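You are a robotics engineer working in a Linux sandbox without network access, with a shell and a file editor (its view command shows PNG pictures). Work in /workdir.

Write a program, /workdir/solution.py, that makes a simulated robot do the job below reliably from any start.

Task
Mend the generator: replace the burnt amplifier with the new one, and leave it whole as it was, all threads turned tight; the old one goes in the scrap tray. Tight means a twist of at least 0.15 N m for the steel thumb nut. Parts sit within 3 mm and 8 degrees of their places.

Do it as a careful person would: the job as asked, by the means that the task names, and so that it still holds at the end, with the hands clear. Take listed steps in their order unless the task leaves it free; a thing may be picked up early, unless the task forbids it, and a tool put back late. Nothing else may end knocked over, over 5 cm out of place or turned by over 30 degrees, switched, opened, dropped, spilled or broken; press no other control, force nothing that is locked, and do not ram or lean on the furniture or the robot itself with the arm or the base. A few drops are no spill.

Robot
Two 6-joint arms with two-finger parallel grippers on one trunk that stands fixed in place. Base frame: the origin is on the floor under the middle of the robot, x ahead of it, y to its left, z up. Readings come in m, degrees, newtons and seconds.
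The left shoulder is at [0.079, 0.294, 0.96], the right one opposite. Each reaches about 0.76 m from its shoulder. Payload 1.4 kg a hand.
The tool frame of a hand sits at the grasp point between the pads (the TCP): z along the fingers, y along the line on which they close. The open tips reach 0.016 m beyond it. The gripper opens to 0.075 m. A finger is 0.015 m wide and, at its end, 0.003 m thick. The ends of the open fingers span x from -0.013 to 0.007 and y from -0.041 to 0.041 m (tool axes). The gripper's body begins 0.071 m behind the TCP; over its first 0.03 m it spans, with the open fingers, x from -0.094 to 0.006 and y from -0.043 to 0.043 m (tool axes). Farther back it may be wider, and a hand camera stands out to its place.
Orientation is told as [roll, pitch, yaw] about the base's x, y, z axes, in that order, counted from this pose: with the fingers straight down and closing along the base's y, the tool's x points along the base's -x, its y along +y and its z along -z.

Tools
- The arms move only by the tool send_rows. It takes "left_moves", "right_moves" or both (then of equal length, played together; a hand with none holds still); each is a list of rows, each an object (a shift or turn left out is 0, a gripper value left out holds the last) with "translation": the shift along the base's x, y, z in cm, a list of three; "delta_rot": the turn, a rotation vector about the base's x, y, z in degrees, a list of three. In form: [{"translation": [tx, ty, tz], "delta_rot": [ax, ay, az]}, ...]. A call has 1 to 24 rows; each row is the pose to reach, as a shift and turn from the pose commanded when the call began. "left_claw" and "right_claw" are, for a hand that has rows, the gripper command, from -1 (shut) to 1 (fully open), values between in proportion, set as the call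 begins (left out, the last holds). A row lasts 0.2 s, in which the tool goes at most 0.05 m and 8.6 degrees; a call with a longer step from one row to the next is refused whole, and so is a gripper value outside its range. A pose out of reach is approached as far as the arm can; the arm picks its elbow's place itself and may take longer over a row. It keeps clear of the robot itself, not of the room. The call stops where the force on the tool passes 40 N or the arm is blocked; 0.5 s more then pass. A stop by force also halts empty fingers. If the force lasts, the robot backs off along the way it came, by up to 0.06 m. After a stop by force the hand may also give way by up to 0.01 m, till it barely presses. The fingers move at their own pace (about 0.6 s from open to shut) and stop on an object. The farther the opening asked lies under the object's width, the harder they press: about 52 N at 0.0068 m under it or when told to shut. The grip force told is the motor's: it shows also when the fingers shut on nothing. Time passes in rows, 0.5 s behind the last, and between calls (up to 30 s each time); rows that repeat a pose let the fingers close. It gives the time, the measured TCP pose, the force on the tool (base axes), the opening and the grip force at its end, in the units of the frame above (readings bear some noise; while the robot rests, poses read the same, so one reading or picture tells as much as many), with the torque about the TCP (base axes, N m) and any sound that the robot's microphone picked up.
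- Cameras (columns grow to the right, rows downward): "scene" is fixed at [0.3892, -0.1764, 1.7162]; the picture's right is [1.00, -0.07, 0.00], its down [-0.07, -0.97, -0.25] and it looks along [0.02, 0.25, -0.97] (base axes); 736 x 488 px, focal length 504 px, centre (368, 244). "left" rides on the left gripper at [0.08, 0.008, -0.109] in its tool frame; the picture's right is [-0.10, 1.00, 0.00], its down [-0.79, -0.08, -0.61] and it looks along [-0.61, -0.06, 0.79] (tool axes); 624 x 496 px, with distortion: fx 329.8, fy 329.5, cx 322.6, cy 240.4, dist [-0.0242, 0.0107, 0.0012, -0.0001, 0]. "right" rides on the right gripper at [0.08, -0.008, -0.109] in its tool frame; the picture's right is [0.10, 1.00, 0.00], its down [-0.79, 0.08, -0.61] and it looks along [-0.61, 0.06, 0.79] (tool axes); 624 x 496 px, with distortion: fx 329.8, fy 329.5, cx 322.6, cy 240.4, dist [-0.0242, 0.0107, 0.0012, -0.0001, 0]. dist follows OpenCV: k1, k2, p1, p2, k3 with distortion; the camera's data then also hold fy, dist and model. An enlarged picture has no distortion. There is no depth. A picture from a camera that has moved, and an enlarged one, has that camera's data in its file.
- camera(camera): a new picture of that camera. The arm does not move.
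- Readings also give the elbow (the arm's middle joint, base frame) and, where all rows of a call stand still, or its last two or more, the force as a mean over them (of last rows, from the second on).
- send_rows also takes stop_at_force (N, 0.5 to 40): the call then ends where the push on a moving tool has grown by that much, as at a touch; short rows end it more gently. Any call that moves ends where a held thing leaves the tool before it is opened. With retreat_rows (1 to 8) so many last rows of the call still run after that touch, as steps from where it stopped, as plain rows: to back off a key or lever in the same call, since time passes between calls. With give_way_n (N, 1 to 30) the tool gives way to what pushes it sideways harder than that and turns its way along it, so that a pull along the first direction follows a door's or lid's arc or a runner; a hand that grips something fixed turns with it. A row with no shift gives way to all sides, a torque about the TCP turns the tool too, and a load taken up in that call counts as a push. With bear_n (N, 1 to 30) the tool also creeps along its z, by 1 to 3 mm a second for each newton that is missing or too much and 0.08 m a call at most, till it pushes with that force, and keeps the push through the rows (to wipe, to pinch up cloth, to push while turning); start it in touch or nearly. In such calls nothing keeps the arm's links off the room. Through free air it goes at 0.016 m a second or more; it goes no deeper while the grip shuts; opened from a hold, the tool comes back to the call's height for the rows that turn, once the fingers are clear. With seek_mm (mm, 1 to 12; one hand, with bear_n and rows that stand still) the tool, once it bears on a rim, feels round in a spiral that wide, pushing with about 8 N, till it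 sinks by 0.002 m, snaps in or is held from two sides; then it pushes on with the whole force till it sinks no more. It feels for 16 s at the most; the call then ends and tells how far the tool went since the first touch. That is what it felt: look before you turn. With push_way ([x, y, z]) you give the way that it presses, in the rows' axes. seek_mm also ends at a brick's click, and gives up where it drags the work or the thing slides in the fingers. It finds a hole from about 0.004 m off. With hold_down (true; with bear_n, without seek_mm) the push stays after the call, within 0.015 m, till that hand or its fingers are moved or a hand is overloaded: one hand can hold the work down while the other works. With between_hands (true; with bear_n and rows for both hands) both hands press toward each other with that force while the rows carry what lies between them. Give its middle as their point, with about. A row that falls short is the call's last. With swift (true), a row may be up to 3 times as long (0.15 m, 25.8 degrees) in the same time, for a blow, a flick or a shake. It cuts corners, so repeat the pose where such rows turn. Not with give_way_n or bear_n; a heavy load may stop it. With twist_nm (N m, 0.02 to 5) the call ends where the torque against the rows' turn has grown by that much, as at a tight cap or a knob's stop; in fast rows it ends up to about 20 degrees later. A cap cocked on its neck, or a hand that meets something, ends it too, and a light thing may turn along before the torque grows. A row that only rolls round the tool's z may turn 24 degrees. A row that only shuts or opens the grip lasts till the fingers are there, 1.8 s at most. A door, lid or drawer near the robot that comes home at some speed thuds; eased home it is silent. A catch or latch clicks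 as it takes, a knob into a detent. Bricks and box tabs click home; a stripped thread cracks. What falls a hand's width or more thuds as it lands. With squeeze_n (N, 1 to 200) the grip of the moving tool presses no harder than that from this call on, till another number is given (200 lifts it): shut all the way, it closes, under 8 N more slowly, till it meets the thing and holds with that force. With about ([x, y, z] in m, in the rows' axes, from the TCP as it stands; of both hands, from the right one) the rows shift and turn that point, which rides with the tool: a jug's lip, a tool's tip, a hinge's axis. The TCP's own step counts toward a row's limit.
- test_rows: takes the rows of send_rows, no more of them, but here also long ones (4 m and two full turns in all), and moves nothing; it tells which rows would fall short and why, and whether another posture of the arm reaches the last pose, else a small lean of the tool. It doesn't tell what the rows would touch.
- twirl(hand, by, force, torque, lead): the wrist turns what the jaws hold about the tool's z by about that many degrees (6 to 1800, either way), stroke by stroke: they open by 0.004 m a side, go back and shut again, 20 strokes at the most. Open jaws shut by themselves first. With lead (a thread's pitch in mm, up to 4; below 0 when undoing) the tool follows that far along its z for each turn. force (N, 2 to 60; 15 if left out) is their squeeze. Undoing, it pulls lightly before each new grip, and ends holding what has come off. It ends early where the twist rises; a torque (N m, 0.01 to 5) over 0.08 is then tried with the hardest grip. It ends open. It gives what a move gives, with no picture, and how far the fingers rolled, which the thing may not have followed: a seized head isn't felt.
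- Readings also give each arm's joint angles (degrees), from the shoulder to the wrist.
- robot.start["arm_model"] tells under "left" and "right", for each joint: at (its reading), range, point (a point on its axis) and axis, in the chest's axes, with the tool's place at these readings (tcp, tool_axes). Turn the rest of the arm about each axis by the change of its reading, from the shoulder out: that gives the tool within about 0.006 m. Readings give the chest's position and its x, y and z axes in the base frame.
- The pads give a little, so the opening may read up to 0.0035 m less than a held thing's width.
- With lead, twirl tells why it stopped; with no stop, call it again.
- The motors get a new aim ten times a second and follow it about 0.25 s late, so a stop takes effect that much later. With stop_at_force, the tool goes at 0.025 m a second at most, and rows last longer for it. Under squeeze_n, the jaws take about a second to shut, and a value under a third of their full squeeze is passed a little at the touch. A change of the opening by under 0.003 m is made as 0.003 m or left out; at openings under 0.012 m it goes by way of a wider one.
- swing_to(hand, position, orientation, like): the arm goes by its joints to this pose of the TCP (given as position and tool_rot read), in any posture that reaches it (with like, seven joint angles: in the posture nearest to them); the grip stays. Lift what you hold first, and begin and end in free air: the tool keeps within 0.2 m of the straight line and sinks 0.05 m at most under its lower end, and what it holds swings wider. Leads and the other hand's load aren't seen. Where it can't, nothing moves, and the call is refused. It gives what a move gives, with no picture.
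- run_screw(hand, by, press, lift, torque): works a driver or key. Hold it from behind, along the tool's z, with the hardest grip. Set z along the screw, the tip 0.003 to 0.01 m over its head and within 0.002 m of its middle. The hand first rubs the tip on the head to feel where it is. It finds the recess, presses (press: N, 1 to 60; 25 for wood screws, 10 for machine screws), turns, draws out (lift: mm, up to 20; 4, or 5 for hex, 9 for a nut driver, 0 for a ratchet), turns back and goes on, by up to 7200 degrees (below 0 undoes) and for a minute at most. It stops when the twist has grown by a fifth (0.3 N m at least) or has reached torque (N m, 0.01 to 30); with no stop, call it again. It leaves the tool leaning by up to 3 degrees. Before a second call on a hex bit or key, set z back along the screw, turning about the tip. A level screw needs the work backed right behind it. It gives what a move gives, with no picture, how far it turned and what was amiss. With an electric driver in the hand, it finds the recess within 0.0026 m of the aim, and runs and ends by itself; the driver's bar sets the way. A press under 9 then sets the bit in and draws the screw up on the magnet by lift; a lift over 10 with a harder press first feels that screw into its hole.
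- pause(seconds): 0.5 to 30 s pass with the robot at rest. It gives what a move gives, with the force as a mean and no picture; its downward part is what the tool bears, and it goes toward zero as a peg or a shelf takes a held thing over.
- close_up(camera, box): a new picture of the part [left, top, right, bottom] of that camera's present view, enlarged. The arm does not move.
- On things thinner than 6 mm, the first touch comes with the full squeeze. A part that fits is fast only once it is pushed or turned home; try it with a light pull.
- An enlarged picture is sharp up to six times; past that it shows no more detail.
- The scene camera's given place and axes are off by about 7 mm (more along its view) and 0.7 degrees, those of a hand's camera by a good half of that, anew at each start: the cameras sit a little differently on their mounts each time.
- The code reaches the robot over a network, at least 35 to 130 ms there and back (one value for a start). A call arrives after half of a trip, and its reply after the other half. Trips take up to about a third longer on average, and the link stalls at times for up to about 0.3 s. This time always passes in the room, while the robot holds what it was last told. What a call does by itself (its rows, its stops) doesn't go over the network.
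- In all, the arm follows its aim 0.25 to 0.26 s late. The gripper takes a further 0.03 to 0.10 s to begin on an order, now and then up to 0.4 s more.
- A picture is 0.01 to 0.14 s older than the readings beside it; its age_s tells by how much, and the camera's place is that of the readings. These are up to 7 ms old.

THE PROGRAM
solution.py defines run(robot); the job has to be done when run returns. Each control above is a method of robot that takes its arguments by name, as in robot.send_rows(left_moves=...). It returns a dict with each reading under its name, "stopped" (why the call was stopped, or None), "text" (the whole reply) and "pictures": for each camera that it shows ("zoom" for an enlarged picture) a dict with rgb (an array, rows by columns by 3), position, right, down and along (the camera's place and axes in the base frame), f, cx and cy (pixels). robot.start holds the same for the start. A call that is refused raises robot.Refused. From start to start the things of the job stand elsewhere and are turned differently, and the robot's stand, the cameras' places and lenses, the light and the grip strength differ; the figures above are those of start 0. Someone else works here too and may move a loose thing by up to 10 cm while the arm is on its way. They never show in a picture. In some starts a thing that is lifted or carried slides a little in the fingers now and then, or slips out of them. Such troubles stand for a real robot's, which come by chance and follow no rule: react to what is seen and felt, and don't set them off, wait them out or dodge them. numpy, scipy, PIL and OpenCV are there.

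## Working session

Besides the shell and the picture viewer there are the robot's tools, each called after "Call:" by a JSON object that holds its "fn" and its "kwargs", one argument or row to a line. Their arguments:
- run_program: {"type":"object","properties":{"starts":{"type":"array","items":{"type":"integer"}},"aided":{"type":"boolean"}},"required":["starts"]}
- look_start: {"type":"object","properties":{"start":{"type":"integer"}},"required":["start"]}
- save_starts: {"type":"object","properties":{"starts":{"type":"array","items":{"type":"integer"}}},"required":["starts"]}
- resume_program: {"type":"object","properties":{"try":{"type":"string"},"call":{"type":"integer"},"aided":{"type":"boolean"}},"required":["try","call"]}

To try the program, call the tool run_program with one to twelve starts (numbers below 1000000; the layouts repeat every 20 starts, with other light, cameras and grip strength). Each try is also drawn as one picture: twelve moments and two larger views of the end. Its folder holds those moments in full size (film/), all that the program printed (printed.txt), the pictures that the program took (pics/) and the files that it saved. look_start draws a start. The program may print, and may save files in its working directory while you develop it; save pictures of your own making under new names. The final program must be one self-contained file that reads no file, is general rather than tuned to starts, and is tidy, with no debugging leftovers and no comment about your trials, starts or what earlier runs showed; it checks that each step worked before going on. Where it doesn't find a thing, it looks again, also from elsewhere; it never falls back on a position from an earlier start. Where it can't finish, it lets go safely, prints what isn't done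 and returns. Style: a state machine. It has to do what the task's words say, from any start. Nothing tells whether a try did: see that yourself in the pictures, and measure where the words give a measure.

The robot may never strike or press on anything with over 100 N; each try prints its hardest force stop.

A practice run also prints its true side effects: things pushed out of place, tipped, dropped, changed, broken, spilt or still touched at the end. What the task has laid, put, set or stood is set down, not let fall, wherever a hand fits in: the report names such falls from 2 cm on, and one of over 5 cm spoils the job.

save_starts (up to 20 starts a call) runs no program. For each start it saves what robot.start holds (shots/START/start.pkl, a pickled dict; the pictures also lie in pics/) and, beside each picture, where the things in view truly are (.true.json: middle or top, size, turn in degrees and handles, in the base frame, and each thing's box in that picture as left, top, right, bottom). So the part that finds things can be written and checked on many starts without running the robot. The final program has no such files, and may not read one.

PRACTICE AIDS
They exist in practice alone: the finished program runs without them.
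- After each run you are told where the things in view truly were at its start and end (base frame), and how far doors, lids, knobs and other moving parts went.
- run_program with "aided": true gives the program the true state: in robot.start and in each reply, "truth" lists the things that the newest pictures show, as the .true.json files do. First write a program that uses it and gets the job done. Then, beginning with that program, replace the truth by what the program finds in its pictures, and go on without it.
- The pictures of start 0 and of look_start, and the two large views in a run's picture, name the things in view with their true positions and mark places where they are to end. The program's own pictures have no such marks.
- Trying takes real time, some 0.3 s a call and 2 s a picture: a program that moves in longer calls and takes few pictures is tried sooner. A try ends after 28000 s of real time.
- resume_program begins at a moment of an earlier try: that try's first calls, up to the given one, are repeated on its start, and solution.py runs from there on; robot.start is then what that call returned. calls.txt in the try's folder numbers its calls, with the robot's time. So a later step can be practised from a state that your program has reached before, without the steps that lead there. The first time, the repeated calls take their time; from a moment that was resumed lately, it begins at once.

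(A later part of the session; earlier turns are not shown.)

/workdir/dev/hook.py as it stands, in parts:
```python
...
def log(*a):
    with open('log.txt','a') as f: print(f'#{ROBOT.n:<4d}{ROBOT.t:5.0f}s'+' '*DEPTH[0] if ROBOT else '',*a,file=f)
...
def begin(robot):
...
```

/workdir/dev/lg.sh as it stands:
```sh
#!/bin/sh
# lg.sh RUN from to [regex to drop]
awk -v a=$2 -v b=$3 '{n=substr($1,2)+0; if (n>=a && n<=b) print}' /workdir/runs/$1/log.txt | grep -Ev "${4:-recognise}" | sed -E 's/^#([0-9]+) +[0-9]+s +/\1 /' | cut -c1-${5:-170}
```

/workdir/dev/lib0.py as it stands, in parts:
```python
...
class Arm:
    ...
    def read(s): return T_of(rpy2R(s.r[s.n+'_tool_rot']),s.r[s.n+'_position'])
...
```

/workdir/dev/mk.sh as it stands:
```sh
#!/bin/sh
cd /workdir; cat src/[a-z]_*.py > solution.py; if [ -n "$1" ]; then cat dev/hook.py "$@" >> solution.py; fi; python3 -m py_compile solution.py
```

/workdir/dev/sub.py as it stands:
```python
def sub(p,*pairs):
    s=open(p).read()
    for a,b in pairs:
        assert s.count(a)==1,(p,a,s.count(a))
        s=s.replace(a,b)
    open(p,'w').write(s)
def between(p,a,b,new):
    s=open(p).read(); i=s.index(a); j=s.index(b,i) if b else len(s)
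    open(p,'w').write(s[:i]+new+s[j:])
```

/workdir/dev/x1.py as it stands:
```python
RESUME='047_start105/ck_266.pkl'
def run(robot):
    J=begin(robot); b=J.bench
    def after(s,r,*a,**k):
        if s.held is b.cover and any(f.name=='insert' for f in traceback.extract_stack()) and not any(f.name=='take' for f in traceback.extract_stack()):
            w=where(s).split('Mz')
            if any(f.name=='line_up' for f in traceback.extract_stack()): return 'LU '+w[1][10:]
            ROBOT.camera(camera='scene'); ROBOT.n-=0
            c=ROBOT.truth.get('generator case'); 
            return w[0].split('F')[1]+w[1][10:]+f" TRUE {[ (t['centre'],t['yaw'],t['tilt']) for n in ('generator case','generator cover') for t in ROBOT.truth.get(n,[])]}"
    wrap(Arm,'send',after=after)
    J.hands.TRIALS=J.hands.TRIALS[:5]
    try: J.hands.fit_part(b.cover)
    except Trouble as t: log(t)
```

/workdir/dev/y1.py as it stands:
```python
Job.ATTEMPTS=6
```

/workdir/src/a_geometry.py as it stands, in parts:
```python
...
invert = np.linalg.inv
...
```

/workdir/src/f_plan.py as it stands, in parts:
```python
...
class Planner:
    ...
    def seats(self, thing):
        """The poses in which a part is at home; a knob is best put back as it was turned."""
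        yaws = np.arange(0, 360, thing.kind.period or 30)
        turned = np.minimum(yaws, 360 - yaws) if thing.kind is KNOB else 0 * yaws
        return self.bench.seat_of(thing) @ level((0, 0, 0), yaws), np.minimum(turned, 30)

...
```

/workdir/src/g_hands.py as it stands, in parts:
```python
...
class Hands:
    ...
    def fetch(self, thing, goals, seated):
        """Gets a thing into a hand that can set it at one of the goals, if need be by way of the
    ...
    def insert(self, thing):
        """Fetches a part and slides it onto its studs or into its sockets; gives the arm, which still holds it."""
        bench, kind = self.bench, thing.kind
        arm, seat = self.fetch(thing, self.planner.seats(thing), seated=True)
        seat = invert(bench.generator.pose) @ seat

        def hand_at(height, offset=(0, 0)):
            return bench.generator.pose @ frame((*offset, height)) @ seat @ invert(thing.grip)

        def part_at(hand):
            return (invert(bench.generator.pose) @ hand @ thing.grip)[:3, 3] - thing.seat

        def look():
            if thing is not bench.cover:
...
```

Call:
{"fn": "resume_program", "kwargs": {
  "try": "047_start105",
  "call": 266,
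  "aided": true
}}

```text
start 105: the program ran to its end; ended at 723 s after 70 calls; force stops 0; side effects: tg case was pushed out of place; tg cover is still touched; picture: runs/048_start105/film.png
truly, at the start (base frame, m): generator cover middle [0.407, 0.018, 0.79], turned -45.0 degrees; amplifier middle [0.464, -0.147, 0.756], turned -36.0 degrees; steel thumb nut middle [0.385, 0.078, 0.792], turned -45.0 degrees; steel thumb nut middle [0.467, -0.004, 0.792], turned -45.0 degrees; ribbed knob middle [0.366, 0.019, 0.794], turned -45.0 degrees; ribbed knob middle [0.408, -0.023, 0.794], turned -45.0 degrees; scrap tray top [0.615, -0.134, 0.75], turned 135.0 degrees; generator case middle [0.407, 0.018, 0.771], turned -45.0 degrees; repair work board middle [0.421, 0.032, 0.747], turned -45.0 degrees; scrap tray middle [0.615, -0.134, 0.758], turned -45.0 degrees; generator leaflet middle [0.619, 0.282, 0.873], turned -41.0 degrees; folded club t-shirt middle [0.232, 0.496, 0.771], turned -44.0 degrees; folded club t-shirt middle [0.235, 0.506, 0.75], turned -46.0 degrees
truly, at the end (base frame, m): generator cover middle [0.352, 0.058, 0.814], turned -43.0 degrees; amplifier middle [0.36, 0.064, 0.769], turned 136.0 degrees; steel thumb nut middle [0.267, 0.193, 0.753], turned 43.0 degrees; steel thumb nut middle [0.348, 0.178, 0.753], turned -98.0 degrees; ribbed knob middle [0.252, 0.129, 0.754], turned -74.0 degrees; ribbed knob middle [0.41, -0.046, 0.754], turned 45.0 degrees; burnt amplifier middle [0.606, -0.136, 0.76], turned -166.0 degrees; scrap tray top [0.615, -0.134, 0.75], turned 135.0 degrees; generator case middle [0.349, 0.052, 0.771], turned -44.0 degrees; repair work board middle [0.421, 0.032, 0.747], turned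 -45.0 degrees; generator leaflet middle [0.619, 0.282, 0.873], turned -41.0 degrees; scrap tray middle [0.615, -0.134, 0.758], turned -45.0 degrees
```

```bash
cd /workdir && dev/lg.sh 048_start105 0 999 'recognise|taking|measure' 220
```

```text
266 ===== fit_part cover
266 fit_part cover
266 insert cover
271 generator moved [ 0.9 -5.5 -0.4]
271 take cover .
271 inspect L cover
279 shut_on: hand[ 24.5 134.6  22.6] y14 l0 F[0.7 0.  0.7] Mz-0.03 op47.1
281 send: [ 1.3 -0.3 -1.2] 1 part[-2.3  4.8 22. ] tilt[ 0.3 -0.1] y0.4 TRUE [([0.349, 0.052, 0.771], -44.0, 0), ([0.352, 0.059, 0.812], -43.0, 1)]
282 regard: True m=0.82 s=0.63 grip[  4.1 -11.7  22.9] tilt[-0.4 -1.2] moved[ 0.4  0.8 -0.3  1.3 -0.2  0.1]
283 send: LU 1 part[-1.4  5.7 16.6] tilt[-0.3 -0.1] y0.5
284 send: LU 1 part[-1.6  6.  15.5] tilt[-0.3 -0.1] y0.5
285 send: LU 1 part[-1.1  5.5 16.5] tilt[-0.2 -0.1] y0.3
286 send: LU .1 part[ 0.   5.4 18.2] tilt[-0.5 -0.2] y0.3
288 send: [-2.1  1.2  2.5] 1 part[-1.6  5.1 14.1] tilt[0.2 0. ] y0.3 TRUE [([0.349, 0.052, 0.771], -44.0, 0), ([0.352, 0.057, 0.805], -43.0, 1)]
290 send: [-0.1  0.3  3.3] 1 part[-1.   5.2 14. ] tilt[-0.   0.1] y0.6 TRUE [([0.349, 0.052, 0.771], -44.0, 0), ([0.353, 0.058, 0.805], -43.0, 1)]
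292 send: [ 0.7  0.  -1. ] .1 part[ 0.   5.7 23.4] tilt[-0.2 -0. ] y0.6 TRUE [([0.349, 0.052, 0.771], -44.0, 0), ([0.354, 0.057, 0.814], -43.0, 1)]
293 regard: True m=0.84 s=0.62 grip[  4.2 -11.9  22.9] tilt[-0.7 -1.6] moved[-0.1 -0.1 -0.   0.5  0.1 -0.1]
294 send: LU .1 part[ 0.6  5.6 19.3] tilt[-0.7  0. ] y0.3
295 send: LU .1 part[ 1.   5.4 19.4] tilt[-0.7  0. ] y0.5
296 send: LU .1 part[ 0.3  6.  18.7] tilt[-0.7 -0.2] y0.4
297 send: LU 1 part[-0.3  6.4 18.3] tilt[-0.7  0. ] y0.6
299 send: [-1.2  0.5  3.5] 1 part[-1.5  5.  14.3] tilt[0.1 0.1] y0.5 TRUE [([0.349, 0.052, 0.771], -44.0, 0), ([0.353, 0.058, 0.805], -43.0, 1)]
301 send: [-2.2  1.2  3.4] .1 part[-1.4  5.3 13.9] tilt[ 0.1 -0.3] y0.5 TRUE [([0.349, 0.052, 0.771], -44.0, 0), ([0.353, 0.058, 0.805], -43.0, 1)]
303 send: [ 2.4 -0.8 -1.5] .1 part[ 0.5  4.7 23.8] tilt[-0.2 -0.1] y0.3 TRUE [([0.349, 0.052, 0.771], -44.0, 0), ([0.353, 0.056, 0.814], -44.0, 1)]
304 regard: True m=0.84 s=0.63 grip[  4.4 -11.8  22.9] tilt[-1.2 -1.5] moved[-0.1  0.1 -0.   0.1  0.5 -0.1]
305 send: LU 1 part[ 0.3  4.6 16.6] tilt[-0.5 -0.2] y0.4
306 send: LU 1 part[-0.8  4.7 17.4] tilt[-0.2 -0. ] y0.5
307 send: LU 1 part[-0.6  5.4 17.8] tilt[-0.4 -0.2] y0.7
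308 send: LU 1 part[ 1.6  3.6 18.2] tilt[-0.7 -0.1] y0.4
310 send: [-2.2  2.4  1. ] .1 part[-1.4  3.6 14.2] tilt[0.2 0. ] y0.4 TRUE [([0.349, 0.052, 0.771], -44.0, 0), ([0.352, 0.056, 0.805], -43.0, 1)]
312 send: [-1.   0.7  2.9] 1 part[-1.1  3.8 13.9] tilt[ 0.  -0.1] y0.5 TRUE [([0.349, 0.052, 0.771], -44.0, 0), ([0.352, 0.057, 0.805], -43.0, 1)]
314 send: [-0.1  0.2 -0.7] 1 part[-0.7  5.3 25.1] tilt[-0.1  0.2] y0.2 TRUE [([0.349, 0.052, 0.771], -44.0, 0), ([0.353, 0.058, 0.816], -44.0, 1)]
315 regard: True m=0.87 s=0.63 grip[  4.5 -11.9  23. ] tilt[-1.6 -1.6] moved[-0.1  0.  -0.1  0.2  0.3 -0.2]
316 send: LU 1 part[ 1.5  6.3 20. ] tilt[-0.8 -0.1] y0.3
317 send: LU .1 part[ 0.3  8.4 19. ] tilt[-0.6 -0.1] y0.3
318 send: LU 1 part[ 0.9  6.8 18.8] tilt[-0.7 -0. ] y0.4
319 send: LU .1 part[ 0.9  6.3 19.4] tilt[-0.5  0. ] y0.1
321 send: [-1.8  1.4  3.7] 1 part[-1.7  6.8 13.6] tilt[0.6 0.2] y0.2 TRUE [([0.349, 0.052, 0.771], -44.0, 0), ([0.353, 0.059, 0.805], -44.0, 1)]
323 send: [ 0.7 -1.   3.3] 1 part[-1.5  7.3 13.6] tilt[ 0.1 -0.1] y0.6 TRUE [([0.349, 0.052, 0.771], -44.0, 0), ([0.353, 0.059, 0.805], -43.0, 1)]
325 send: [ 2.8 -4.4 -1.8] 1 part[ 0.1  6.7 24.4] tilt[-0.1  0.1] y0.5 TRUE [([0.349, 0.052, 0.771], -44.0, 0), ([0.354, 0.058, 0.815], -43.0, 1)]
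326 regard: True m=0.86 s=0.63 grip[  4.6 -11.8  22.9] tilt[-2.  -1.5] moved[-0.   0.1  0.1  0.2  0.4 -0.1]
327 send: LU .1 part[ 1.1  5.8 17.5] tilt[-0.5  0.1] y0.4
328 send: LU 1 part[ 0.5  5.8 17.9] tilt[-0.4 -0.1] y0.7
329 send: LU .1 part[ 1.3  4.6 18.4] tilt[-0.5 -0. ] y0.3
330 send: LU 1 part[ 1.   5.7 18.8] tilt[-0.5 -0.1] y0.4
332 send: [-1.6  0.6  3.7] 1 part[-1.7  4.9 13.6] tilt[0.4 0. ] y0.4 TRUE [([0.349, 0.052, 0.771], -44.0, 0), ([0.352, 0.058, 0.805], -43.0, 1)]
334 send: [ 1.8 -1.6  5.9] .1 part[-1.7  5.3 13.5] tilt[ 0.1 -0.1] y0.6 TRUE [([0.349, 0.052, 0.771], -44.0, 0), ([0.352, 0.058, 0.805], -43.0, 1)]
336 send: [ 1.2 -0.6 -1.1] 1 part[-1.2  5.2 22.9] tilt[ 0.  -0.1] y0.5 TRUE [([0.349, 0.052, 0.771], -44.0, 0), ([0.352, 0.058, 0.814], -43.0, 1)]
336 the cover does not go in
```

```bash
cd /workdir && python3 - <<'E'
exec(open('dev/sub.py').read())
sub('src/g_hands.py',
('''        bench, kind = self.bench, thing.kind
        arm, seat = self.fetch(thing, self.planner.seats(thing), seated=True)
        seat = invert(bench.generator.pose) @ seat
''','''        bench, kind, into_generator = self.bench, thing.kind, invert(self.bench.generator.pose)
        arm, seat = self.fetch(thing, self.planner.seats(thing), seated=True)
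        seat = into_generator @ seat
'''))
E
dev/mk.sh dev/x1.py; for s in 112 113 114 115 116 117 118 119 120 121 122; do echo -n "$s: "; grep "generator moved" runs/047_start$s/log.txt | sed -E 's/ +[0-9]+s +generator moved//' | tr '\n' ' '; echo; done
```

```text
112: 
113: #41 [-0.  -0.5 -0.1] #543 [ 0.1 -1.2 -0.2] #555 [ 0.3 -2.5 -0.2] 
114: #335 [-3.  -2.8 -2.8] 
115: #40 [-0.8  0.2  0.1] #540 [-1.  -1.  -0.3] 
116: #39 [ -7.3 -10.   -0.7] #54 [-0.   0.2  0.3] #556 [-0.7  0.8  0.3] 
117: 
118: 
119: #40 [-0.2 -0.3  0.3] #557 [ 0.7  0.2 -0. ] 
120: #41 [-0.4  1.1  0.1] #538 [-0.1  0.4  0.2] 
121: 
122: 
```

Call:
{"fn": "resume_program", "kwargs": {
  "try": "047_start105",
  "call": 266,
  "aided": true
}}

```text
start 105: the program ran to its end; ended at 648 s after 30 calls; force stops 0; side effects: tg case was pushed out of place; picture: runs/049_start105/film.png
truly, at the start (base frame, m): generator cover middle [0.407, 0.018, 0.79], turned -45.0 degrees; amplifier middle [0.464, -0.147, 0.756], turned -36.0 degrees; steel thumb nut middle [0.385, 0.078, 0.792], turned -45.0 degrees; steel thumb nut middle [0.467, -0.004, 0.792], turned -45.0 degrees; ribbed knob middle [0.366, 0.019, 0.794], turned -45.0 degrees; ribbed knob middle [0.408, -0.023, 0.794], turned -45.0 degrees; scrap tray top [0.615, -0.134, 0.75], turned 135.0 degrees; generator case middle [0.407, 0.018, 0.771], turned -45.0 degrees; repair work board middle [0.421, 0.032, 0.747], turned -45.0 degrees; scrap tray middle [0.615, -0.134, 0.758], turned -45.0 degrees; generator leaflet middle [0.619, 0.282, 0.873], turned -41.0 degrees; folded club t-shirt middle [0.232, 0.496, 0.771], turned -44.0 degrees; folded club t-shirt middle [0.235, 0.506, 0.75], turned -46.0 degrees
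truly, at the end (base frame, m): generator cover middle [0.349, 0.053, 0.79], turned -44.0 degrees; steel thumb nut middle [0.267, 0.193, 0.753], turned 43.0 degrees; steel thumb nut middle [0.348, 0.178, 0.753], turned -98.0 degrees; ribbed knob middle [0.252, 0.129, 0.754], turned -74.0 degrees; ribbed knob middle [0.41, -0.046, 0.754], turned 45.0 degrees; burnt amplifier middle [0.606, -0.136, 0.76], turned -166.0 degrees; scrap tray top [0.615, -0.134, 0.75], turned 135.0 degrees; generator case middle [0.349, 0.052, 0.771], turned -44.0 degrees; repair work board middle [0.421, 0.032, 0.747], turned -45.0 degrees; generator leaflet middle [0.619, 0.282, 0.873], turned -41.0 degrees; scrap tray middle [0.615, -0.134, 0.758], turned -45.0 degrees
```

```bash
cd /workdir && dev/lg.sh 049_start105 0 999 'recognise|taking|measure' 220; dev/lg.sh 047_start116 20 80 'recognise|taking|measure' 180
```

```text
266 ===== fit_part cover
266 fit_part cover
266 insert cover
271 generator moved [ 0.8 -5.9 -0.4]
271 take cover .
271 inspect L cover
280 shut_on: hand[ 24.9 134.4  22.4] y14 l0 F[-0.7 -0.4 -0.2] Mz0.01 op47.1
282 send: [-1.2  1.6 -1.4] .1 part[-0.9  0.6 22.2] tilt[0.3 0. ] y0.0 TRUE [([0.349, 0.052, 0.771], -44.0, 0), ([0.35, 0.054, 0.812], -43.0, 1)]
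283 regard: True m=0.82 s=0.62 grip[  4.1 -11.6  22.3] tilt[-0.6 -0.7] moved[-0.1  1.2 -0.3  0.9  0.2  0.3]
284 send: LU 1 part[ 0.   0.9 16.1] tilt[-0.3 -0.1] y0.0
286 send: [-1.2  1.4 -0.1] 1 part[-1.7  0.9  6.7] tilt[0.6 0. ] y0.0 TRUE [([0.349, 0.052, 0.771], -44.0, 0), ([0.349, 0.053, 0.797], -44.0, 0)]
288 send: [-1.3  2.3 -0.7] .1 part[-1.5 -0.2  0.4] tilt[ 0.4 -0.2] y-0.1 TRUE [([0.349, 0.052, 0.771], -44.0, 0), ([0.349, 0.053, 0.791], -44.0, 0)]
290 send: [-0.4 -0.4  2.2] 1 part[-0.7  0.6 -0.2] tilt[ 0.1 -0.3] y0.2 TRUE [([0.349, 0.052, 0.771], -44.0, 0), ([0.349, 0.053, 0.791], -44.0, 0)]
292 send: [ 1.1 -0.8 -1.2] .1 part[-0.6  0.3  0.2] tilt[ 0.2 -0.3] y0.0 TRUE [([0.349, 0.052, 0.771], -44.0, 0), ([0.349, 0.053, 0.791], -44.0, 0)]
292 push_home: True [-0.6  0.3  0.2]
296 offset_of: cover [-0.1 -0.   0.   0.3 -0.2  0. ] m=0.95 s=0.75 true [([-1, 1, 44], 0, 0)]
28 ===== DRAW_NEAR
28 shift_generator G[-117  -18    0]y-0l0
33 shut_on: hand[ 0.1 12.9 58.2] y-90 l0 F[ 1.2 -1.2 -0.2] Mz-0.08 op46.8
36 ===== DRAW_NEAR
39 generator moved [ -7.3 -10.   -0.7]
39 free generator fallen False fitted False G[0 0 0]y0l0
39 shift_generator G[-96 -17   0]y0l0
42 sight l surprise [ 2.7  0.5  0.4  0.1 -0.1  0.1] 
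46 shut_on: hand[-0.9 11.8 57.5] y90 l0 F[-1.7  1.4  0.7] Mz0.02 op46.8
54 generator moved [-0.   0.2  0.3]
54 ===== PULL_KNOBS
54 take pitch knob
59 shut_on: hand[-29.8 -28.1  59.9] y30 l0 F[-1.8  0.9 -0.1] Mz0.00 op20.4 part[-0.1 -0.2  0. ] tilt[-0.1  0.1] y0.2
59 pull_out L
60 !! heard: pop
63 lay L G[61 92  0]y-0l0
65 regard: True m=1.00 s=0.92 grip[ 0.1 -0.1 20.2] tilt[-0.   0.2] moved[ 0.2 -0.1 -0.2 -0.2  0.1 -0. ]
68 take volume knob
73 shut_on: hand[ 30.  -28.5  60.3] y-15 l0 F[-1.8  0.9 -0.4] Mz-0.07 op20.4 part[-0.2 -0.5 -0.1] tilt[0.  0.2] y0.0
73 pull_out L
75 !! heard: pop
77 lay L G[116 -11   0]y-60l0
79 regard: True m=1.00 s=0.92 grip[-0.1 -0.1 20.7] tilt[0.4 0.1] moved[-0.2 -0.2 -0.3 -0.3  0.2 -0. ]
```

```bash
cd /workdir && dev/mk.sh dev/y1.py
```

```text
(no output)
```

Call:
{"fn": "run_program", "kwargs": {
  "starts": [123,124,125,126,127,128,129,130,131,132,133,134]
}}

```text
start 123: the program ran to its end; ended at 242 s after 123 calls; force stops 0; side effects: none; picture: runs/050_start123/film.png
truly, at the start (base frame, m): generator cover middle [0.477, 0.159, 0.79], turned -45.0 degrees; amplifier middle [0.472, 0.028, 0.756], turned 95.0 degrees; steel thumb nut middle [0.456, 0.22, 0.792], turned -45.0 degrees; steel thumb nut middle [0.538, 0.138, 0.792], turned -45.0 degrees; ribbed knob middle [0.436, 0.161, 0.794], turned -45.0 degrees; ribbed knob middle [0.479, 0.118, 0.794], turned -45.0 degrees; scrap tray top [0.686, 0.007, 0.75], turned 135.0 degrees; generator case middle [0.477, 0.159, 0.771], turned -45.0 degrees; repair work board middle [0.491, 0.173, 0.747], turned -45.0 degrees; folded club t-shirt middle [0.302, 0.638, 0.771], turned -44.0 degrees; folded club t-shirt middle [0.305, 0.647, 0.75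], turned -46.0 degrees; generator leaflet middle [0.704, 0.376, 0.873], turned -40.0 degrees
truly, at the end (base frame, m): generator cover middle [0.441, 0.179, 0.79], turned -46.0 degrees; amplifier middle [0.472, 0.028, 0.756], turned 95.0 degrees; steel thumb nut middle [0.421, 0.24, 0.792], turned -46.0 degrees; steel thumb nut middle [0.502, 0.157, 0.792], turned -46.0 degrees; ribbed knob middle [0.503, 0.255, 0.754], turned -45.0 degrees; ribbed knob middle [0.442, 0.138, 0.794], turned -46.0 degrees; scrap tray top [0.686, 0.007, 0.75], turned 135.0 degrees; folded club t-shirt middle [0.302, 0.638, 0.771], turned -44.0 degrees; folded club t-shirt middle [0.305, 0.647, 0.75], turned -46.0 degrees; generator case middle [0.441, 0.179, 0.771], turned -46.0 degrees
Trouble in 'pull off the knobs': the volume knob does not come off.
Trouble in 'pull off the knobs': the volume knob does not come off.
Trouble in 'pull off the knobs': the volume knob does not come off.
Trouble in 'pull off the knobs': the volume knob does not come off.
Trouble in 'pull off the knobs': the volume knob does not come off.
Trouble in 'pull off the knobs': the volume knob does not come off.
Not done: pull off the knobs; undo the nuts; lift off the cover; lay the burnt amplifier in the scrap tray; plug in the new amplifier; put the cover on; turn the nuts on tight; push the knobs on; put the generator back in its place.

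start 124: the program ran to its end; ended at 1086 s after 516 calls; force stops 0; side effects: none; picture: runs/050_start124/film.png
truly, at the start (base frame, m): generator cover middle [0.477, 0.159, 0.79], turned -45.0 degrees; amplifier middle [0.482, 0.032, 0.756], turned 95.0 degrees; steel thumb nut middle [0.456, 0.22, 0.792], turned -45.0 degrees; steel thumb nut middle [0.538, 0.138, 0.792], turned -45.0 degrees; ribbed knob middle [0.436, 0.161, 0.794], turned -45.0 degrees; ribbed knob middle [0.479, 0.118, 0.794], turned -45.0 degrees; scrap tray top [0.611, 0.1, 0.75], turned -137.0 degrees; generator case middle [0.477, 0.159, 0.771], turned -45.0 degrees; repair work board middle [0.491, 0.173, 0.747], turned -45.0 degrees; scrap tray middle [0.611, 0.1, 0.758], turned 43.0 degrees; generator leaflet middle [0.714, 0.346, 0.873], turned -45.0 degrees
truly, at the end (base frame, m): generator cover middle [0.485, 0.166, 0.79], turned -44.0 degrees; steel thumb nut middle [0.462, 0.227, 0.792], turned 108.0 degrees; steel thumb nut middle [0.545, 0.146, 0.792], turned -16.0 degrees; ribbed knob middle [0.443, 0.167, 0.794], turned -44.0 degrees; ribbed knob middle [0.486, 0.125, 0.794], turned -46.0 degrees; burnt amplifier middle [0.604, 0.103, 0.76], turned -17.0 degrees; scrap tray top [0.611, 0.1, 0.75], turned -137.0 degrees; folded club t-shirt middle [0.302, 0.638, 0.771], turned -44.0 degrees; folded club t-shirt middle [0.305, 0.647, 0.75], turned -46.0 degrees; generator case middle [0.484, 0.166, 0.771], turned -44.0 degrees
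The generator is mended.

start 125: the program ran to its end; ended at 1079 s after 524 calls; force stops 0; side effects: none; picture: runs/050_start125/film.png
truly, at the start (base frame, m): generator cover middle [0.407, 0.018, 0.79], turned -45.0 degrees; amplifier middle [0.464, -0.147, 0.756], turned -36.0 degrees; steel thumb nut middle [0.385, 0.078, 0.792], turned -45.0 degrees; steel thumb nut middle [0.467, -0.004, 0.792], turned -45.0 degrees; ribbed knob middle [0.366, 0.019, 0.794], turned -45.0 degrees; ribbed knob middle [0.408, -0.023, 0.794], turned -45.0 degrees; scrap tray top [0.615, -0.134, 0.75], turned 135.0 degrees; generator case middle [0.407, 0.018, 0.771], turned -45.0 degrees; repair work board middle [0.421, 0.032, 0.747], turned -45.0 degrees; scrap tray middle [0.615, -0.134, 0.758], turned -45.0 degrees; generator leaflet middle [0.619, 0.282, 0.873], turned -41.0 degrees
truly, at the end (base frame, m): generator cover middle [0.413, 0.026, 0.79], turned -44.0 degrees; steel thumb nut middle [0.391, 0.086, 0.792], turned -27.0 degrees; steel thumb nut middle [0.475, 0.005, 0.792], turned -6.0 degrees; ribbed knob middle [0.373, 0.027, 0.794], turned -45.0 degrees; ribbed knob middle [0.416, -0.015, 0.794], turned -45.0 degrees; burnt amplifier middle [0.604, -0.14, 0.76], turned -165.0 degrees; scrap tray top [0.615, -0.134, 0.75], turned 135.0 degrees; folded club t-shirt middle [0.232, 0.496, 0.771], turned -44.0 degrees; folded club t-shirt middle [0.235, 0.506, 0.75], turned -46.0 degrees
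Trouble in 'put the generator back in its place': the left arm stopped: stopped in row 5 (left hand): the held thing left the tool; the commanded pose is now the measured one.
The generator is mended.

start 126: the program ran to its end; ended at 1217 s after 574 calls; force stops 0; side effects: none; picture: runs/050_start126/film.png
truly, at the start (base frame, m): generator cover middle [0.477, 0.018, 0.79], turned -45.0 degrees; amplifier middle [0.474, -0.141, 0.756], turned -130.0 degrees; steel thumb nut middle [0.456, 0.078, 0.792], turned -45.0 degrees; steel thumb nut middle [0.538, -0.004, 0.792], turned -45.0 degrees; ribbed knob middle [0.436, 0.019, 0.794], turned -45.0 degrees; ribbed knob middle [0.479, -0.023, 0.794], turned -45.0 degrees; scrap tray top [0.615, -0.181, 0.75], turned -94.0 degrees; generator case middle [0.477, 0.018, 0.771], turned -45.0 degrees; repair work board middle [0.491, 0.032, 0.747], turned -45.0 degrees; generator leaflet middle [0.614, 0.296, 0.873], turned -44.0 degrees; scrap tray middle [0.615, -0.181, 0.758], turned 86.0 degrees; folded club t-shirt middle [0.302, 0.496, 0.771], turned -44.0 degrees
truly, at the end (base frame, m): generator cover middle [0.485, 0.019, 0.79], turned -45.0 degrees; steel thumb nut middle [0.463, 0.079, 0.792], turned -24.0 degrees; steel thumb nut middle [0.545, -0.003, 0.792], turned 78.0 degrees; ribbed knob middle [0.444, 0.019, 0.794], turned -45.0 degrees; ribbed knob middle [0.486, -0.023, 0.794], turned -44.0 degrees; burnt amplifier middle [0.6, -0.178, 0.76], turned -3.0 degrees; scrap tray top [0.615, -0.181, 0.75], turned -94.0 degrees; folded club t-shirt middle [0.302, 0.496, 0.771], turned -44.0 degrees; folded club t-shirt middle [0.305, 0.506, 0.75], turned -46.0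 degrees
The generator is mended.

start 127: the program ran to its end; ended at 897 s after 450 calls; force stops 0; side effects: none; picture: runs/050_start127/film.png
truly, at the start (base frame, m): generator cover middle [0.371, 0.194, 0.79], turned -45.0 degrees; amplifier middle [0.523, 0.108, 0.756], turned 36.0 degrees; steel thumb nut middle [0.35, 0.255, 0.792], turned -45.0 degrees; steel thumb nut middle [0.432, 0.173, 0.792], turned -45.0 degrees; ribbed knob middle [0.33, 0.196, 0.794], turned -45.0 degrees; ribbed knob middle [0.373, 0.153, 0.794], turned -45.0 degrees; scrap tray top [0.58, 0.042, 0.75], turned 135.0 degrees; generator case middle [0.371, 0.194, 0.771], turned -45.0 degrees; repair work board middle [0.385, 0.209, 0.747], turned -45.0 degrees; scrap tray middle [0.58, 0.042, 0.758], turned -45.0 degrees; generator leaflet middle [0.617, 0.428, 0.873], turned -48.0 degrees
truly, at the end (base frame, m): generator cover middle [0.371, 0.195, 0.79], turned -45.0 degrees; steel thumb nut middle [0.35, 0.256, 0.792], turned 7.0 degrees; steel thumb nut middle [0.432, 0.174, 0.792], turned -20.0 degrees; ribbed knob middle [0.33, 0.197, 0.794], turned -47.0 degrees; ribbed knob middle [0.372, 0.154, 0.794], turned -46.0 degrees; burnt amplifier middle [0.561, 0.054, 0.76], turned -16.0 degrees; scrap tray top [0.58, 0.042, 0.75], turned 135.0 degrees; folded club t-shirt middle [0.196, 0.673, 0.771], turned -44.0 degrees; folded club t-shirt middle [0.199, 0.682, 0.75], turned -46.0 degrees; generator case middle [0.371, 0.195, 0.771], turned -45.0 degrees; repair work board middle [0.385, 0.209, 0.747], turned -45.0 degrees; generator leaflet middle [0.617, 0.428, 0.873], turned -48.0 degrees
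The generator is mended.

start 128: the program ran to its end; ended at 1058 s after 525 calls; force stops 0; side effects: none; picture: runs/050_start128/film.png
truly, at the start (base frame, m): generator cover middle [0.442, 0.194, 0.79], turned -45.0 degrees; amplifier middle [0.533, -0.035, 0.756], turned 170.0 degrees; steel thumb nut middle [0.421, 0.255, 0.792], turned -45.0 degrees; steel thumb nut middle [0.503, 0.173, 0.792], turned -45.0 degrees; ribbed knob middle [0.401, 0.196, 0.794], turned -45.0 degrees; ribbed knob middle [0.443, 0.153, 0.794], turned -45.0 degrees; scrap tray top [0.603, 0.053, 0.75], turned -13.0 degrees; generator case middle [0.442, 0.194, 0.771], turned -45.0 degrees; repair work board middle [0.456, 0.209, 0.747], turned -45.0 degrees; scrap tray middle [0.603, 0.053, 0.758], turned 167.0 degrees; generator leaflet middle [0.632, 0.443, 0.873], turned -47.0 degrees; folded club t-shirt middle [0.267, 0.673, 0.771], turned -44.0 degrees; folded club t-shirt middle [0.27, 0.682, 0.75], turned -46.0 degrees
truly, at the end (base frame, m): generator cover middle [0.446, 0.197, 0.79], turned -45.0 degrees; steel thumb nut middle [0.425, 0.257, 0.792], turned -11.0 degrees; steel thumb nut middle [0.508, 0.176, 0.792], turned 159.0 degrees; ribbed knob middle [0.406, 0.198, 0.794], turned -45.0 degrees; ribbed knob middle [0.449, 0.156, 0.794], turned -45.0 degrees; burnt amplifier middle [0.593, 0.056, 0.76], turned -13.0 degrees; scrap tray top [0.603, 0.053, 0.75], turned -13.0 degrees; folded club t-shirt middle [0.267, 0.673, 0.771], turned -44.0 degrees; folded club t-shirt middle [0.27, 0.682, 0.75], turned -46.0 degrees; generator case middle [0.447, 0.197, 0.771], turned -45.0 degrees; repair work board middle [0.456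, 0.209, 0.747], turned -45.0 degrees; generator leaflet middle [0.632, 0.443, 0.873], turned -47.0 degrees
The generator is mended.

start 129: the program ran to its end; ended at 1296 s after 635 calls; force stops 0; side effects: none; picture: runs/050_start129/film.png
truly, at the start (base frame, m): generator cover middle [0.371, 0.053, 0.79], turned -45.0 degrees; amplifier middle [0.526, 0.048, 0.756], turned 97.0 degrees; steel thumb nut middle [0.35, 0.114, 0.792], turned -45.0 degrees; steel thumb nut middle [0.432, 0.032, 0.792], turned -45.0 degrees; ribbed knob middle [0.33, 0.054, 0.794], turned -45.0 degrees; ribbed knob middle [0.373, 0.012, 0.794], turned -45.0 degrees; scrap tray top [0.44, -0.181, 0.75], turned 19.0 degrees; generator case middle [0.371, 0.053, 0.771], turned -45.0 degrees; repair work board middle [0.385, 0.067, 0.747], turned -45.0 degrees; generator leaflet middle [0.602, 0.287, 0.873], turned -44.0 degrees; scrap tray middle [0.44, -0.181, 0.758], turned -161.0 degrees; folded club t-shirt middle [0.196, 0.532, 0.771], turned -44.0 degrees; folded club t-shirt middle [0.199, 0.541, 0.75], turned -46.0 degrees
truly, at the end (base frame, m): generator cover middle [0.371, 0.054, 0.79], turned -45.0 degrees; steel thumb nut middle [0.35, 0.114, 0.792], turned 20.0 degrees; steel thumb nut middle [0.433, 0.032, 0.792], turned 43.0 degrees; ribbed knob middle [0.331, 0.055, 0.794], turned -46.0 degrees; ribbed knob middle [0.373, 0.013, 0.794], turned -45.0 degrees; burnt amplifier middle [0.436, -0.184, 0.76], turned 141.0 degrees; scrap tray top [0.438, -0.182, 0.75], turned 21.0 degrees; folded club t-shirt middle [0.196, 0.532, 0.771], turned -44.0 degrees; folded club t-shirt middle [0.199, 0.541, 0.75], turned -46.0 degrees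; scrap tray middle [0.438, -0.182, 0.758], turned -159.0 degrees; generator leaflet middle [0.602, 0.287, 0.873], turned -44.0 degrees
Trouble in 'put the cover on': the cover has been moved.
Trouble in 'put the cover on': no hand can get at the cover.
Trouble in 'put the cover on': something is in the way of the cover.
Trouble in 'put the cover on': the right arm stopped: stopped in row 7 (right hand): the held thing left the tool; the commanded pose is now the measured one.
The generator is mended.

start 130: the program ran to its end; ended at 1096 s after 539 calls; force stops 0; side effects: none; picture: runs/050_start130/film.png
truly, at the start (base frame, m): generator cover middle [0.407, 0.018, 0.79], turned -45.0 degrees; amplifier middle [0.537, 0.067, 0.756], turned 171.0 degrees; steel thumb nut middle [0.385, 0.078, 0.792], turned -45.0 degrees; steel thumb nut middle [0.467, -0.004, 0.792], turned -45.0 degrees; ribbed knob middle [0.366, 0.019, 0.794], turned -45.0 degrees; ribbed knob middle [0.408, -0.023, 0.794], turned -45.0 degrees; scrap tray top [0.615, -0.134, 0.75], turned 135.0 degrees; generator case middle [0.407, 0.018, 0.771], turned -45.0 degrees; repair work board middle [0.421, 0.032, 0.747], turned -45.0 degrees; scrap tray middle [0.615, -0.134, 0.758], turned -45.0 degrees; generator leaflet middle [0.677, 0.208, 0.873], turned -45.0 degrees; folded club t-shirt middle [0.232, 0.496, 0.771], turned -44.0 degrees; folded club t-shirt middle [0.235, 0.506, 0.75], turned -46.0 degrees
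truly, at the end (base frame, m): generator cover middle [0.416, 0.021, 0.79], turned -44.0 degrees; steel thumb nut middle [0.393, 0.082, 0.792], turned 17.0 degrees; steel thumb nut middle [0.476, 0.001, 0.792], turned -48.0 degrees; ribbed knob middle [0.374, 0.022, 0.794], turned -45.0 degrees; ribbed knob middle [0.417, -0.019, 0.794], turned -45.0 degrees; burnt amplifier middle [0.605, -0.127, 0.76], turned -45.0 degrees; scrap tray top [0.615, -0.134, 0.75], turned 135.0 degrees; folded club t-shirt middle [0.232, 0.496, 0.771], turned -44.0 degrees; folded club t-shirt middle [0.235, 0.506, 0.75], turned -46.0 degrees
The generator is mended.

start 131: the program ran to its end; ended at 1024 s after 498 calls; force stops 0; side effects: none; picture: runs/050_start131/film.png
truly, at the start (base frame, m): generator cover middle [0.477, 0.159, 0.79], turned -45.0 degrees; amplifier middle [0.45, 0.311, 0.756], turned -22.0 degrees; steel thumb nut middle [0.456, 0.22, 0.792], turned -45.0 degrees; steel thumb nut middle [0.538, 0.138, 0.792], turned -45.0 degrees; ribbed knob middle [0.436, 0.161, 0.794], turned -45.0 degrees; ribbed knob middle [0.479, 0.118, 0.794], turned -45.0 degrees; scrap tray top [0.662, 0.045, 0.75], turned 46.0 degrees; generator case middle [0.477, 0.159, 0.771], turned -45.0 degrees; repair work board middle [0.491, 0.173, 0.747], turned -45.0 degrees; folded club t-shirt middle [0.302, 0.638, 0.771], turned -44.0 degrees; generator leaflet middle [0.714, 0.388, 0.873], turned -49.0 degrees
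truly, at the end (base frame, m): generator cover middle [0.484, 0.164, 0.79], turned -45.0 degrees; steel thumb nut middle [0.462, 0.225, 0.792], turned 146.0 degrees; steel thumb nut middle [0.544, 0.143, 0.792], turned 141.0 degrees; ribbed knob middle [0.443, 0.166, 0.794], turned -46.0 degrees; ribbed knob middle [0.485, 0.123, 0.794], turned -47.0 degrees; burnt amplifier middle [0.654, 0.048, 0.76], turned -13.0 degrees; scrap tray top [0.662, 0.045, 0.75], turned 46.0 degrees; folded club t-shirt middle [0.302, 0.638, 0.771], turned -44.0 degrees; folded club t-shirt middle [0.305, 0.647, 0.75], turned -46.0 degrees
The generator is mended.

start 132: the program ran to its end; ended at 1096 s after 542 calls; force stops 0; side effects: none; picture: runs/050_start132/film.png
truly, at the start (base frame, m): generator cover middle [0.407, 0.088, 0.79], turned -45.0 degrees; amplifier middle [0.547, 0.011, 0.756], turned -57.0 degrees; steel thumb nut middle [0.385, 0.149, 0.792], turned -45.0 degrees; steel thumb nut middle [0.467, 0.067, 0.792], turned -45.0 degrees; ribbed knob middle [0.366, 0.09, 0.794], turned -45.0 degrees; ribbed knob middle [0.408, 0.047, 0.794], turned -45.0 degrees; scrap tray top [0.566, -0.117, 0.75], turned 25.0 degrees; generator case middle [0.407, 0.088, 0.771], turned -45.0 degrees; repair work board middle [0.421, 0.103, 0.747], turned -45.0 degrees; scrap tray middle [0.566, -0.117, 0.758], turned -155.0 degrees; generator leaflet middle [0.619, 0.343, 0.873], turned -51.0 degrees
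truly, at the end (base frame, m): generator cover middle [0.406, 0.088, 0.79], turned -45.0 degrees; steel thumb nut middle [0.385, 0.15, 0.792], turned 9.0 degrees; steel thumb nut middle [0.467, 0.067, 0.792], turned -51.0 degrees; ribbed knob middle [0.365, 0.091, 0.794], turned -46.0 degrees; ribbed knob middle [0.407, 0.048, 0.794], turned -46.0 degrees; burnt amplifier middle [0.561, -0.112, 0.76], turned -95.0 degrees; scrap tray top [0.566, -0.117, 0.75], turned 25.0 degrees; folded club t-shirt middle [0.232, 0.567, 0.771], turned -44.0 degrees; folded club t-shirt middle [0.235, 0.576, 0.75], turned -46.0 degrees
The generator is mended.

start 133: the program ran to its end; ended at 1079 s after 520 calls; force stops 0; side effects: none; picture: runs/050_start133/film.png
truly, at the start (base frame, m): generator cover middle [0.442, 0.124, 0.79], turned -45.0 degrees; amplifier middle [0.313, 0.11, 0.756], turned 93.0 degrees; steel thumb nut middle [0.421, 0.185, 0.792], turned -45.0 degrees; steel thumb nut middle [0.503, 0.103, 0.792], turned -45.0 degrees; ribbed knob middle [0.401, 0.125, 0.794], turned -45.0 degrees; ribbed knob middle [0.443, 0.083, 0.794], turned -45.0 degrees; scrap tray top [0.651, -0.028, 0.75], turned 135.0 degrees; generator case middle [0.442, 0.124, 0.771], turned -45.0 degrees; repair work board middle [0.456, 0.138, 0.747], turned -45.0 degrees; generator leaflet middle [0.659, 0.345, 0.873], turned -41.0 degrees; folded club t-shirt middle [0.267, 0.602, 0.771], turned -44.0 degrees; folded club t-shirt middle [0.27, 0.612, 0.75], turned -46.0 degrees; scrap tray middle [0.651, -0.028, 0.758], turned -45.0 degrees
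truly, at the end (base frame, m): generator cover middle [0.451, 0.125, 0.79], turned -44.0 degrees; steel thumb nut middle [0.428, 0.185, 0.792], turned -40.0 degrees; steel thumb nut middle [0.511, 0.105, 0.792], turned -30.0 degrees; ribbed knob middle [0.409, 0.126, 0.794], turned -45.0 degrees; ribbed knob middle [0.452, 0.084, 0.794], turned -44.0 degrees; burnt amplifier middle [0.636, -0.018, 0.76], turned -45.0 degrees; scrap tray top [0.651, -0.028, 0.75], turned 135.0 degrees; folded club t-shirt middle [0.267, 0.602, 0.771], turned -44.0 degrees; folded club t-shirt middle [0.27, 0.612, 0.75], turned -46.0 degrees; generator case middle [0.45, 0.125, 0.771], turned -44.0 degrees; repair work board middle [0.456, 0.138, 0.747], turned -45.0 degrees
The generator is mended.

start 134: the program ran to its end; ended at 969 s after 484 calls; force stops 0; side effects: none; picture: runs/050_start134/film.png
truly, at the start (base frame, m): generator cover middle [0.301, 0.124, 0.79], turned -45.0 degrees; amplifier middle [0.43, -0.061, 0.756], turned 115.0 degrees; steel thumb nut middle [0.279, 0.185, 0.792], turned -45.0 degrees; steel thumb nut middle [0.361, 0.103, 0.792], turned -45.0 degrees; ribbed knob middle [0.26, 0.125, 0.794], turned -45.0 degrees; ribbed knob middle [0.302, 0.083, 0.794], turned -45.0 degrees; scrap tray top [0.472, 0.087, 0.75], turned 61.0 degrees; generator case middle [0.301, 0.124, 0.771], turned -45.0 degrees; repair work board middle [0.315, 0.138, 0.747], turned -45.0 degrees; generator leaflet middle [0.553, 0.35, 0.873], turned -56.0 degrees; scrap tray middle [0.472, 0.087, 0.758], turned -119.0 degrees; folded club t-shirt middle [0.125, 0.602, 0.771], turned -44.0 degrees
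truly, at the end (base frame, m): generator cover middle [0.301, 0.124, 0.79], turned -46.0 degrees; steel thumb nut middle [0.361, 0.102, 0.792], turned 17.0 degrees; ribbed knob middle [0.26, 0.126, 0.794], turned -46.0 degrees; ribbed knob middle [0.302, 0.083, 0.794], turned -46.0 degrees; burnt amplifier middle [0.471, 0.087, 0.76], turned 61.0 degrees; scrap tray top [0.472, 0.087, 0.75], turned 62.0 degrees; generator leaflet middle [0.553, 0.35, 0.873], turned -56.0 degrees; repair work board middle [0.315, 0.138, 0.747], turned -45.0 degrees; generator case middle [0.301, 0.124, 0.771], turned -46.0 degrees
Trouble in 'plug in the new amplifier': the new amplifier has been moved.
The generator is mended.
```

```bash
cd /workdir; dev/lg.sh 050_start123 28 125 'recognise|taking|measure' 180; sed -n '54,76p' runs/050_start123/calls.txt | tr '\n' ';'; grep -n "pull_out\|pop" runs/050_start12[4-9]/log.txt | head -0
```

```text
29 ===== DRAW_NEAR
29 shift_generator G[-39 -12   0]y0l0
34 shut_on: hand[ 0.  12.5 56.6] y90 l0 F[-2.1  0.2 -0.7] Mz-0.04 op46.6
41 generator moved [ 0.  -0.5  0.3]
46 shut_on: hand[ 0.1 12.2 57.9] y90 l0 F[-2.1  0.6  0.1] Mz0.04 op46.6
53 generator moved [-0.4 -1.4  0.2]
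53 ===== PULL_KNOBS
53 take pitch knob
58 shut_on: hand[-29.9 -27.7  59.1] y30 l0 F[-0.5  0.3  0.2] Mz0.02 op20.4 part[-0.3  0.1  0. ] tilt[ 0.3 -0.1] y0.4
58 pull_out L
59 !! heard: pop
62 lay L G[-11 100   0]y-0l0
64 regard: True m=1.00 s=0.96 grip[ 0.2 -0.2 19.5] tilt[-0.1 -0. ] moved[ 0.1 -0.3 -0.4  0.   0.1  0. ]
67 take volume knob
73 !! heard: pop
73 shut_on: hand[ 29.5 -27.8  58.7] y-15 l0 F[-1.1  0.   0.2] Mz-0.01 op20.4 part[0.2 0.  0.1] tilt[0.1 0. ] y0.1
73 pull_out L
74 !! heard: snap
76 PRINT Trouble in 'pull off the knobs': the volume knob does not come off.
76 ===== PULL_KNOBS
77 free volume knob fallen False fitted True G[ 30 -28   0]y-0l0
77 take volume knob
82 shut_on: hand[ 30.  -28.1  59.5] y-15 l0 F[-0.1  0.9  0.3] Mz0.00 op20.4 part[ 0.1 -0.1 -0. ] tilt[-0.1  0. ] y0.1
82 pull_out L
85 PRINT Trouble in 'pull off the knobs': the volume knob does not come off.
85 ===== PULL_KNOBS
86 free volume knob fallen False fitted True G[ 29 -29   0]y0l0
86 take volume knob
91 shut_on: hand[ 29.9 -27.9  60.2] y-15 l0 F[-0.1  0.  -0.4] Mz-0.04 op20.4 part[-0.1  0.1 -0.1] tilt[0.1 0. ] y0.2
91 pull_out L
94 PRINT Trouble in 'pull off the knobs': the volume knob does not come off.
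94 ===== PULL_KNOBS
95 free volume knob fallen False fitted True G[ 29 -28   0]y0l0
95 take volume knob
100 shut_on: hand[ 28.9 -28.4  58.3] y-15 l0 F[-1.5  1.4  1.8] Mz-0.04 op20.4 part[-0.3 -0.7  0. ] tilt[0.2 0. ] y-0.3
100 pull_out L
103 PRINT Trouble in 'pull off the knobs': the volume knob does not come off.
103 ===== PULL_KNOBS
104 free volume knob fallen False fitted True G[ 28 -29   0]y-1l0
104 take volume knob
109 shut_on: hand[ 29.7 -28.   59.5] y-15 l0 F[-1.   0.6 -0.7] Mz0.01 op20.4 part[-0. -0.  0.] tilt[-0.1 -0. ] y0.1
109 pull_out L
112 PRINT Trouble in 'pull off the knobs': the volume knob does not come off.
112 ===== PULL_KNOBS
113 free volume knob fallen False fitted True G[ 30 -28   0]y0l0
113 take volume knob
118 shut_on: hand[ 30.8 -28.5  60.1] y-15 l0 F[ 2.2 -0.5  1.3] Mz-0.03 op20.4 part[-0.2 -0.3 -0. ] tilt[-0.2  0.2] y-0.2
118 pull_out L
121 PRINT Trouble in 'pull off the knobs': the volume knob does not come off.
122 free volume knob fallen False fitted True G[ 28 -30   0]y-0l0
123 PRINT Not done: pull off the knobs; undo the nuts; lift off the cover; lay the burnt amplifier in the scrap tray; plug in the new amplifier; put the cover on; turn the nuts on 
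123 ===== END
54 108.9 s send_rows;55 108.9 s camera;56 113.0 s send_rows;57 113.0 s camera;58 114.0 s send_rows;59 115.6 s send_rows;60 118.2 s send_rows;61 122.7 s send_rows;62 122.7 s camera;63 124.6 s send_rows;64 124.6 s close_up;65 127.8 s send_rows;66 128.8 s send_rows;67 130.2 s send_rows;68 135.1 s send_rows;69 135.2 s camera;70 139.2 s send_rows;71 141.6 s send_rows;72 141.6 s camera;73 142.7 s send_rows;74 144.4 s send_rows;75 147.2 s send_rows;76 150.4 s send_rows;
```

```bash
cd /workdir && grep -h -A1 "heard: pop" runs/0[3-5]*/log.txt | grep -c "shut_on"; grep -h "heard: pop" runs/0[3-5]*/log.txt | wc -l; for f in runs/0[3-5]*/log.txt; do grep -A4 "heard: pop" $f | grep -A3 "shut_on" | sed "s#^#$f #" | cut -c6-150; done | head -40; ls runs/050_start123/*.pkl; cat > dev/x1.py <<'E'
RESUME='050_start123/ck_53.pkl'
def run(robot):
    J=begin(robot); b=J.bench; arm=b.arms[0]
    def say(r,tag): log(tag,np.array(r['left_position'])*1000,r['left_contact_force'],r['left_opening'],[l for l in r['text'].split('\n') if 'heard' in l])
    say(robot.start,'start')
    for k in range(3): say(robot.pause(seconds=1),'pause')
    for dz in (.1,.1,.1,.2,.2,.3):
        say(robot.send_rows(left_moves=[{'translation':[0,0,dz]}]*2),f'up {dz}')
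E
dev/mk.sh dev/x1.py
```

```text
5
272
036_start71/log.txt #162   180s  shut_on: hand[ 29.7 -28.6  57.8] y-15 l0 F[-0.7  0.4 -0.1] Mz-0.01 op20.5 part[-0.3 -0.6  0.1] tilt[ 0.4 -0.1] y
036_start71/log.txt #162   180s  pull_out L
036_start71/log.txt #163   183s lay L G[ 17 103   0]y60l0
036_start71/log.txt #166   188s  DROP volume knob G[ 29  27 109]y-15l3
038_start90/log.txt #71    143s  shut_on: hand[ 29.1 -28.   59.1] y-15 l0 F[-1.2  1.9  1.6] Mz0.00 op20.6 part[-0.5 -0.2  0.1] tilt[0.  0.2] y-0.
038_start90/log.txt #71    143s  pull_out L
038_start90/log.txt #72    147s   !! heard: snap
038_start90/log.txt #73    150s PRINT Trouble in 'pull off the knobs': the volume knob does not come off.
043_start90/log.txt #72    144s  shut_on: hand[ 31.1 -28.5  59. ] y-15 l0 F[-0.8  2.1  1. ] Mz0.00 op20.5 part[-0.2 -0.1  0. ] tilt[-0.  0.] y0.0
043_start90/log.txt #72    144s  pull_out L
043_start90/log.txt #73    146s   go: PULL [ 2.6 -2.  12.9] F[-0.4 -0.7 -1.9]
043_start90/log.txt #74    148s lay L G[56 93  0]y60l0
044_start111/log.txt #60    114s  shut_on: hand[ 29.4 -27.9  60.1] y-15 l0 F[-1.7 -0.1  0.1] Mz0.01 op20.7 part[-0.1 -0.1 -0. ] tilt[0.2 0.1] y-0
044_start111/log.txt #60    114s  pull_out L
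044_start111/log.txt #64    125s lay L G[122   7   0]y120l0
044_start111/log.txt #66    126s  regard: True m=1.00 s=1.00 grip[-0.9 -0.1 20.7] tilt[ 0.3 -0.1] moved[ 0.3  0.3 -0.5  0.3 -0.1  0. ]
050_start123/log.txt #73    143s  shut_on: hand[ 29.5 -27.8  58.7] y-15 l0 F[-1.1  0.   0.2] Mz-0.01 op20.4 part[0.2 0.  0.1] tilt[0.1 0. ] y0.1
050_start123/log.txt #73    143s  pull_out L
050_start123/log.txt #74    144s   !! heard: snap
050_start123/log.txt #76    150s PRINT Trouble in 'pull off the knobs': the volume knob does not come off.
runs/050_start123/ck_0.pkl
runs/050_start123/ck_103.pkl
runs/050_start123/ck_112.pkl
runs/050_start123/ck_123.pkl
runs/050_start123/ck_29.pkl
runs/050_start123/ck_53.pkl
runs/050_start123/ck_76.pkl
runs/050_start123/ck_85.pkl
runs/050_start123/ck_94.pkl
```

Call:
{"fn": "resume_program", "kwargs": {
  "try": "050_start123",
  "call": 73
}}

```text
start 123: the program ran to its end; ended at 153 s after 9 calls; force stops 0; side effects: tg knob2 is still touched; picture: runs/051_start123/film.png
truly, at the start (base frame, m): generator cover middle [0.477, 0.159, 0.79], turned -45.0 degrees; amplifier middle [0.472, 0.028, 0.756], turned 95.0 degrees; steel thumb nut middle [0.456, 0.22, 0.792], turned -45.0 degrees; steel thumb nut middle [0.538, 0.138, 0.792], turned -45.0 degrees; ribbed knob middle [0.436, 0.161, 0.794], turned -45.0 degrees; ribbed knob middle [0.479, 0.118, 0.794], turned -45.0 degrees; scrap tray top [0.686, 0.007, 0.75], turned 135.0 degrees; generator case middle [0.477, 0.159, 0.771], turned -45.0 degrees; repair work board middle [0.491, 0.173, 0.747], turned -45.0 degrees; folded club t-shirt middle [0.302, 0.638, 0.771], turned -44.0 degrees; folded club t-shirt middle [0.305, 0.647, 0.75], turned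 -46.0 degrees; generator leaflet middle [0.704, 0.376, 0.873], turned -40.0 degrees
truly, at the end (base frame, m): generator cover middle [0.442, 0.181, 0.79], turned -45.0 degrees; amplifier middle [0.472, 0.028, 0.756], turned 95.0 degrees; steel thumb nut middle [0.421, 0.241, 0.792], turned -45.0 degrees; ribbed knob middle [0.503, 0.255, 0.754], turned -45.0 degrees; scrap tray top [0.686, 0.007, 0.75], turned 135.0 degrees; generator case middle [0.442, 0.181, 0.771], turned -45.0 degrees; repair work board middle [0.491, 0.173, 0.747], turned -45.0 degrees; scrap tray middle [0.686, 0.007, 0.758], turned -45.0 degrees; generator leaflet middle [0.704, 0.376, 0.873], turned -40.0 degrees
```

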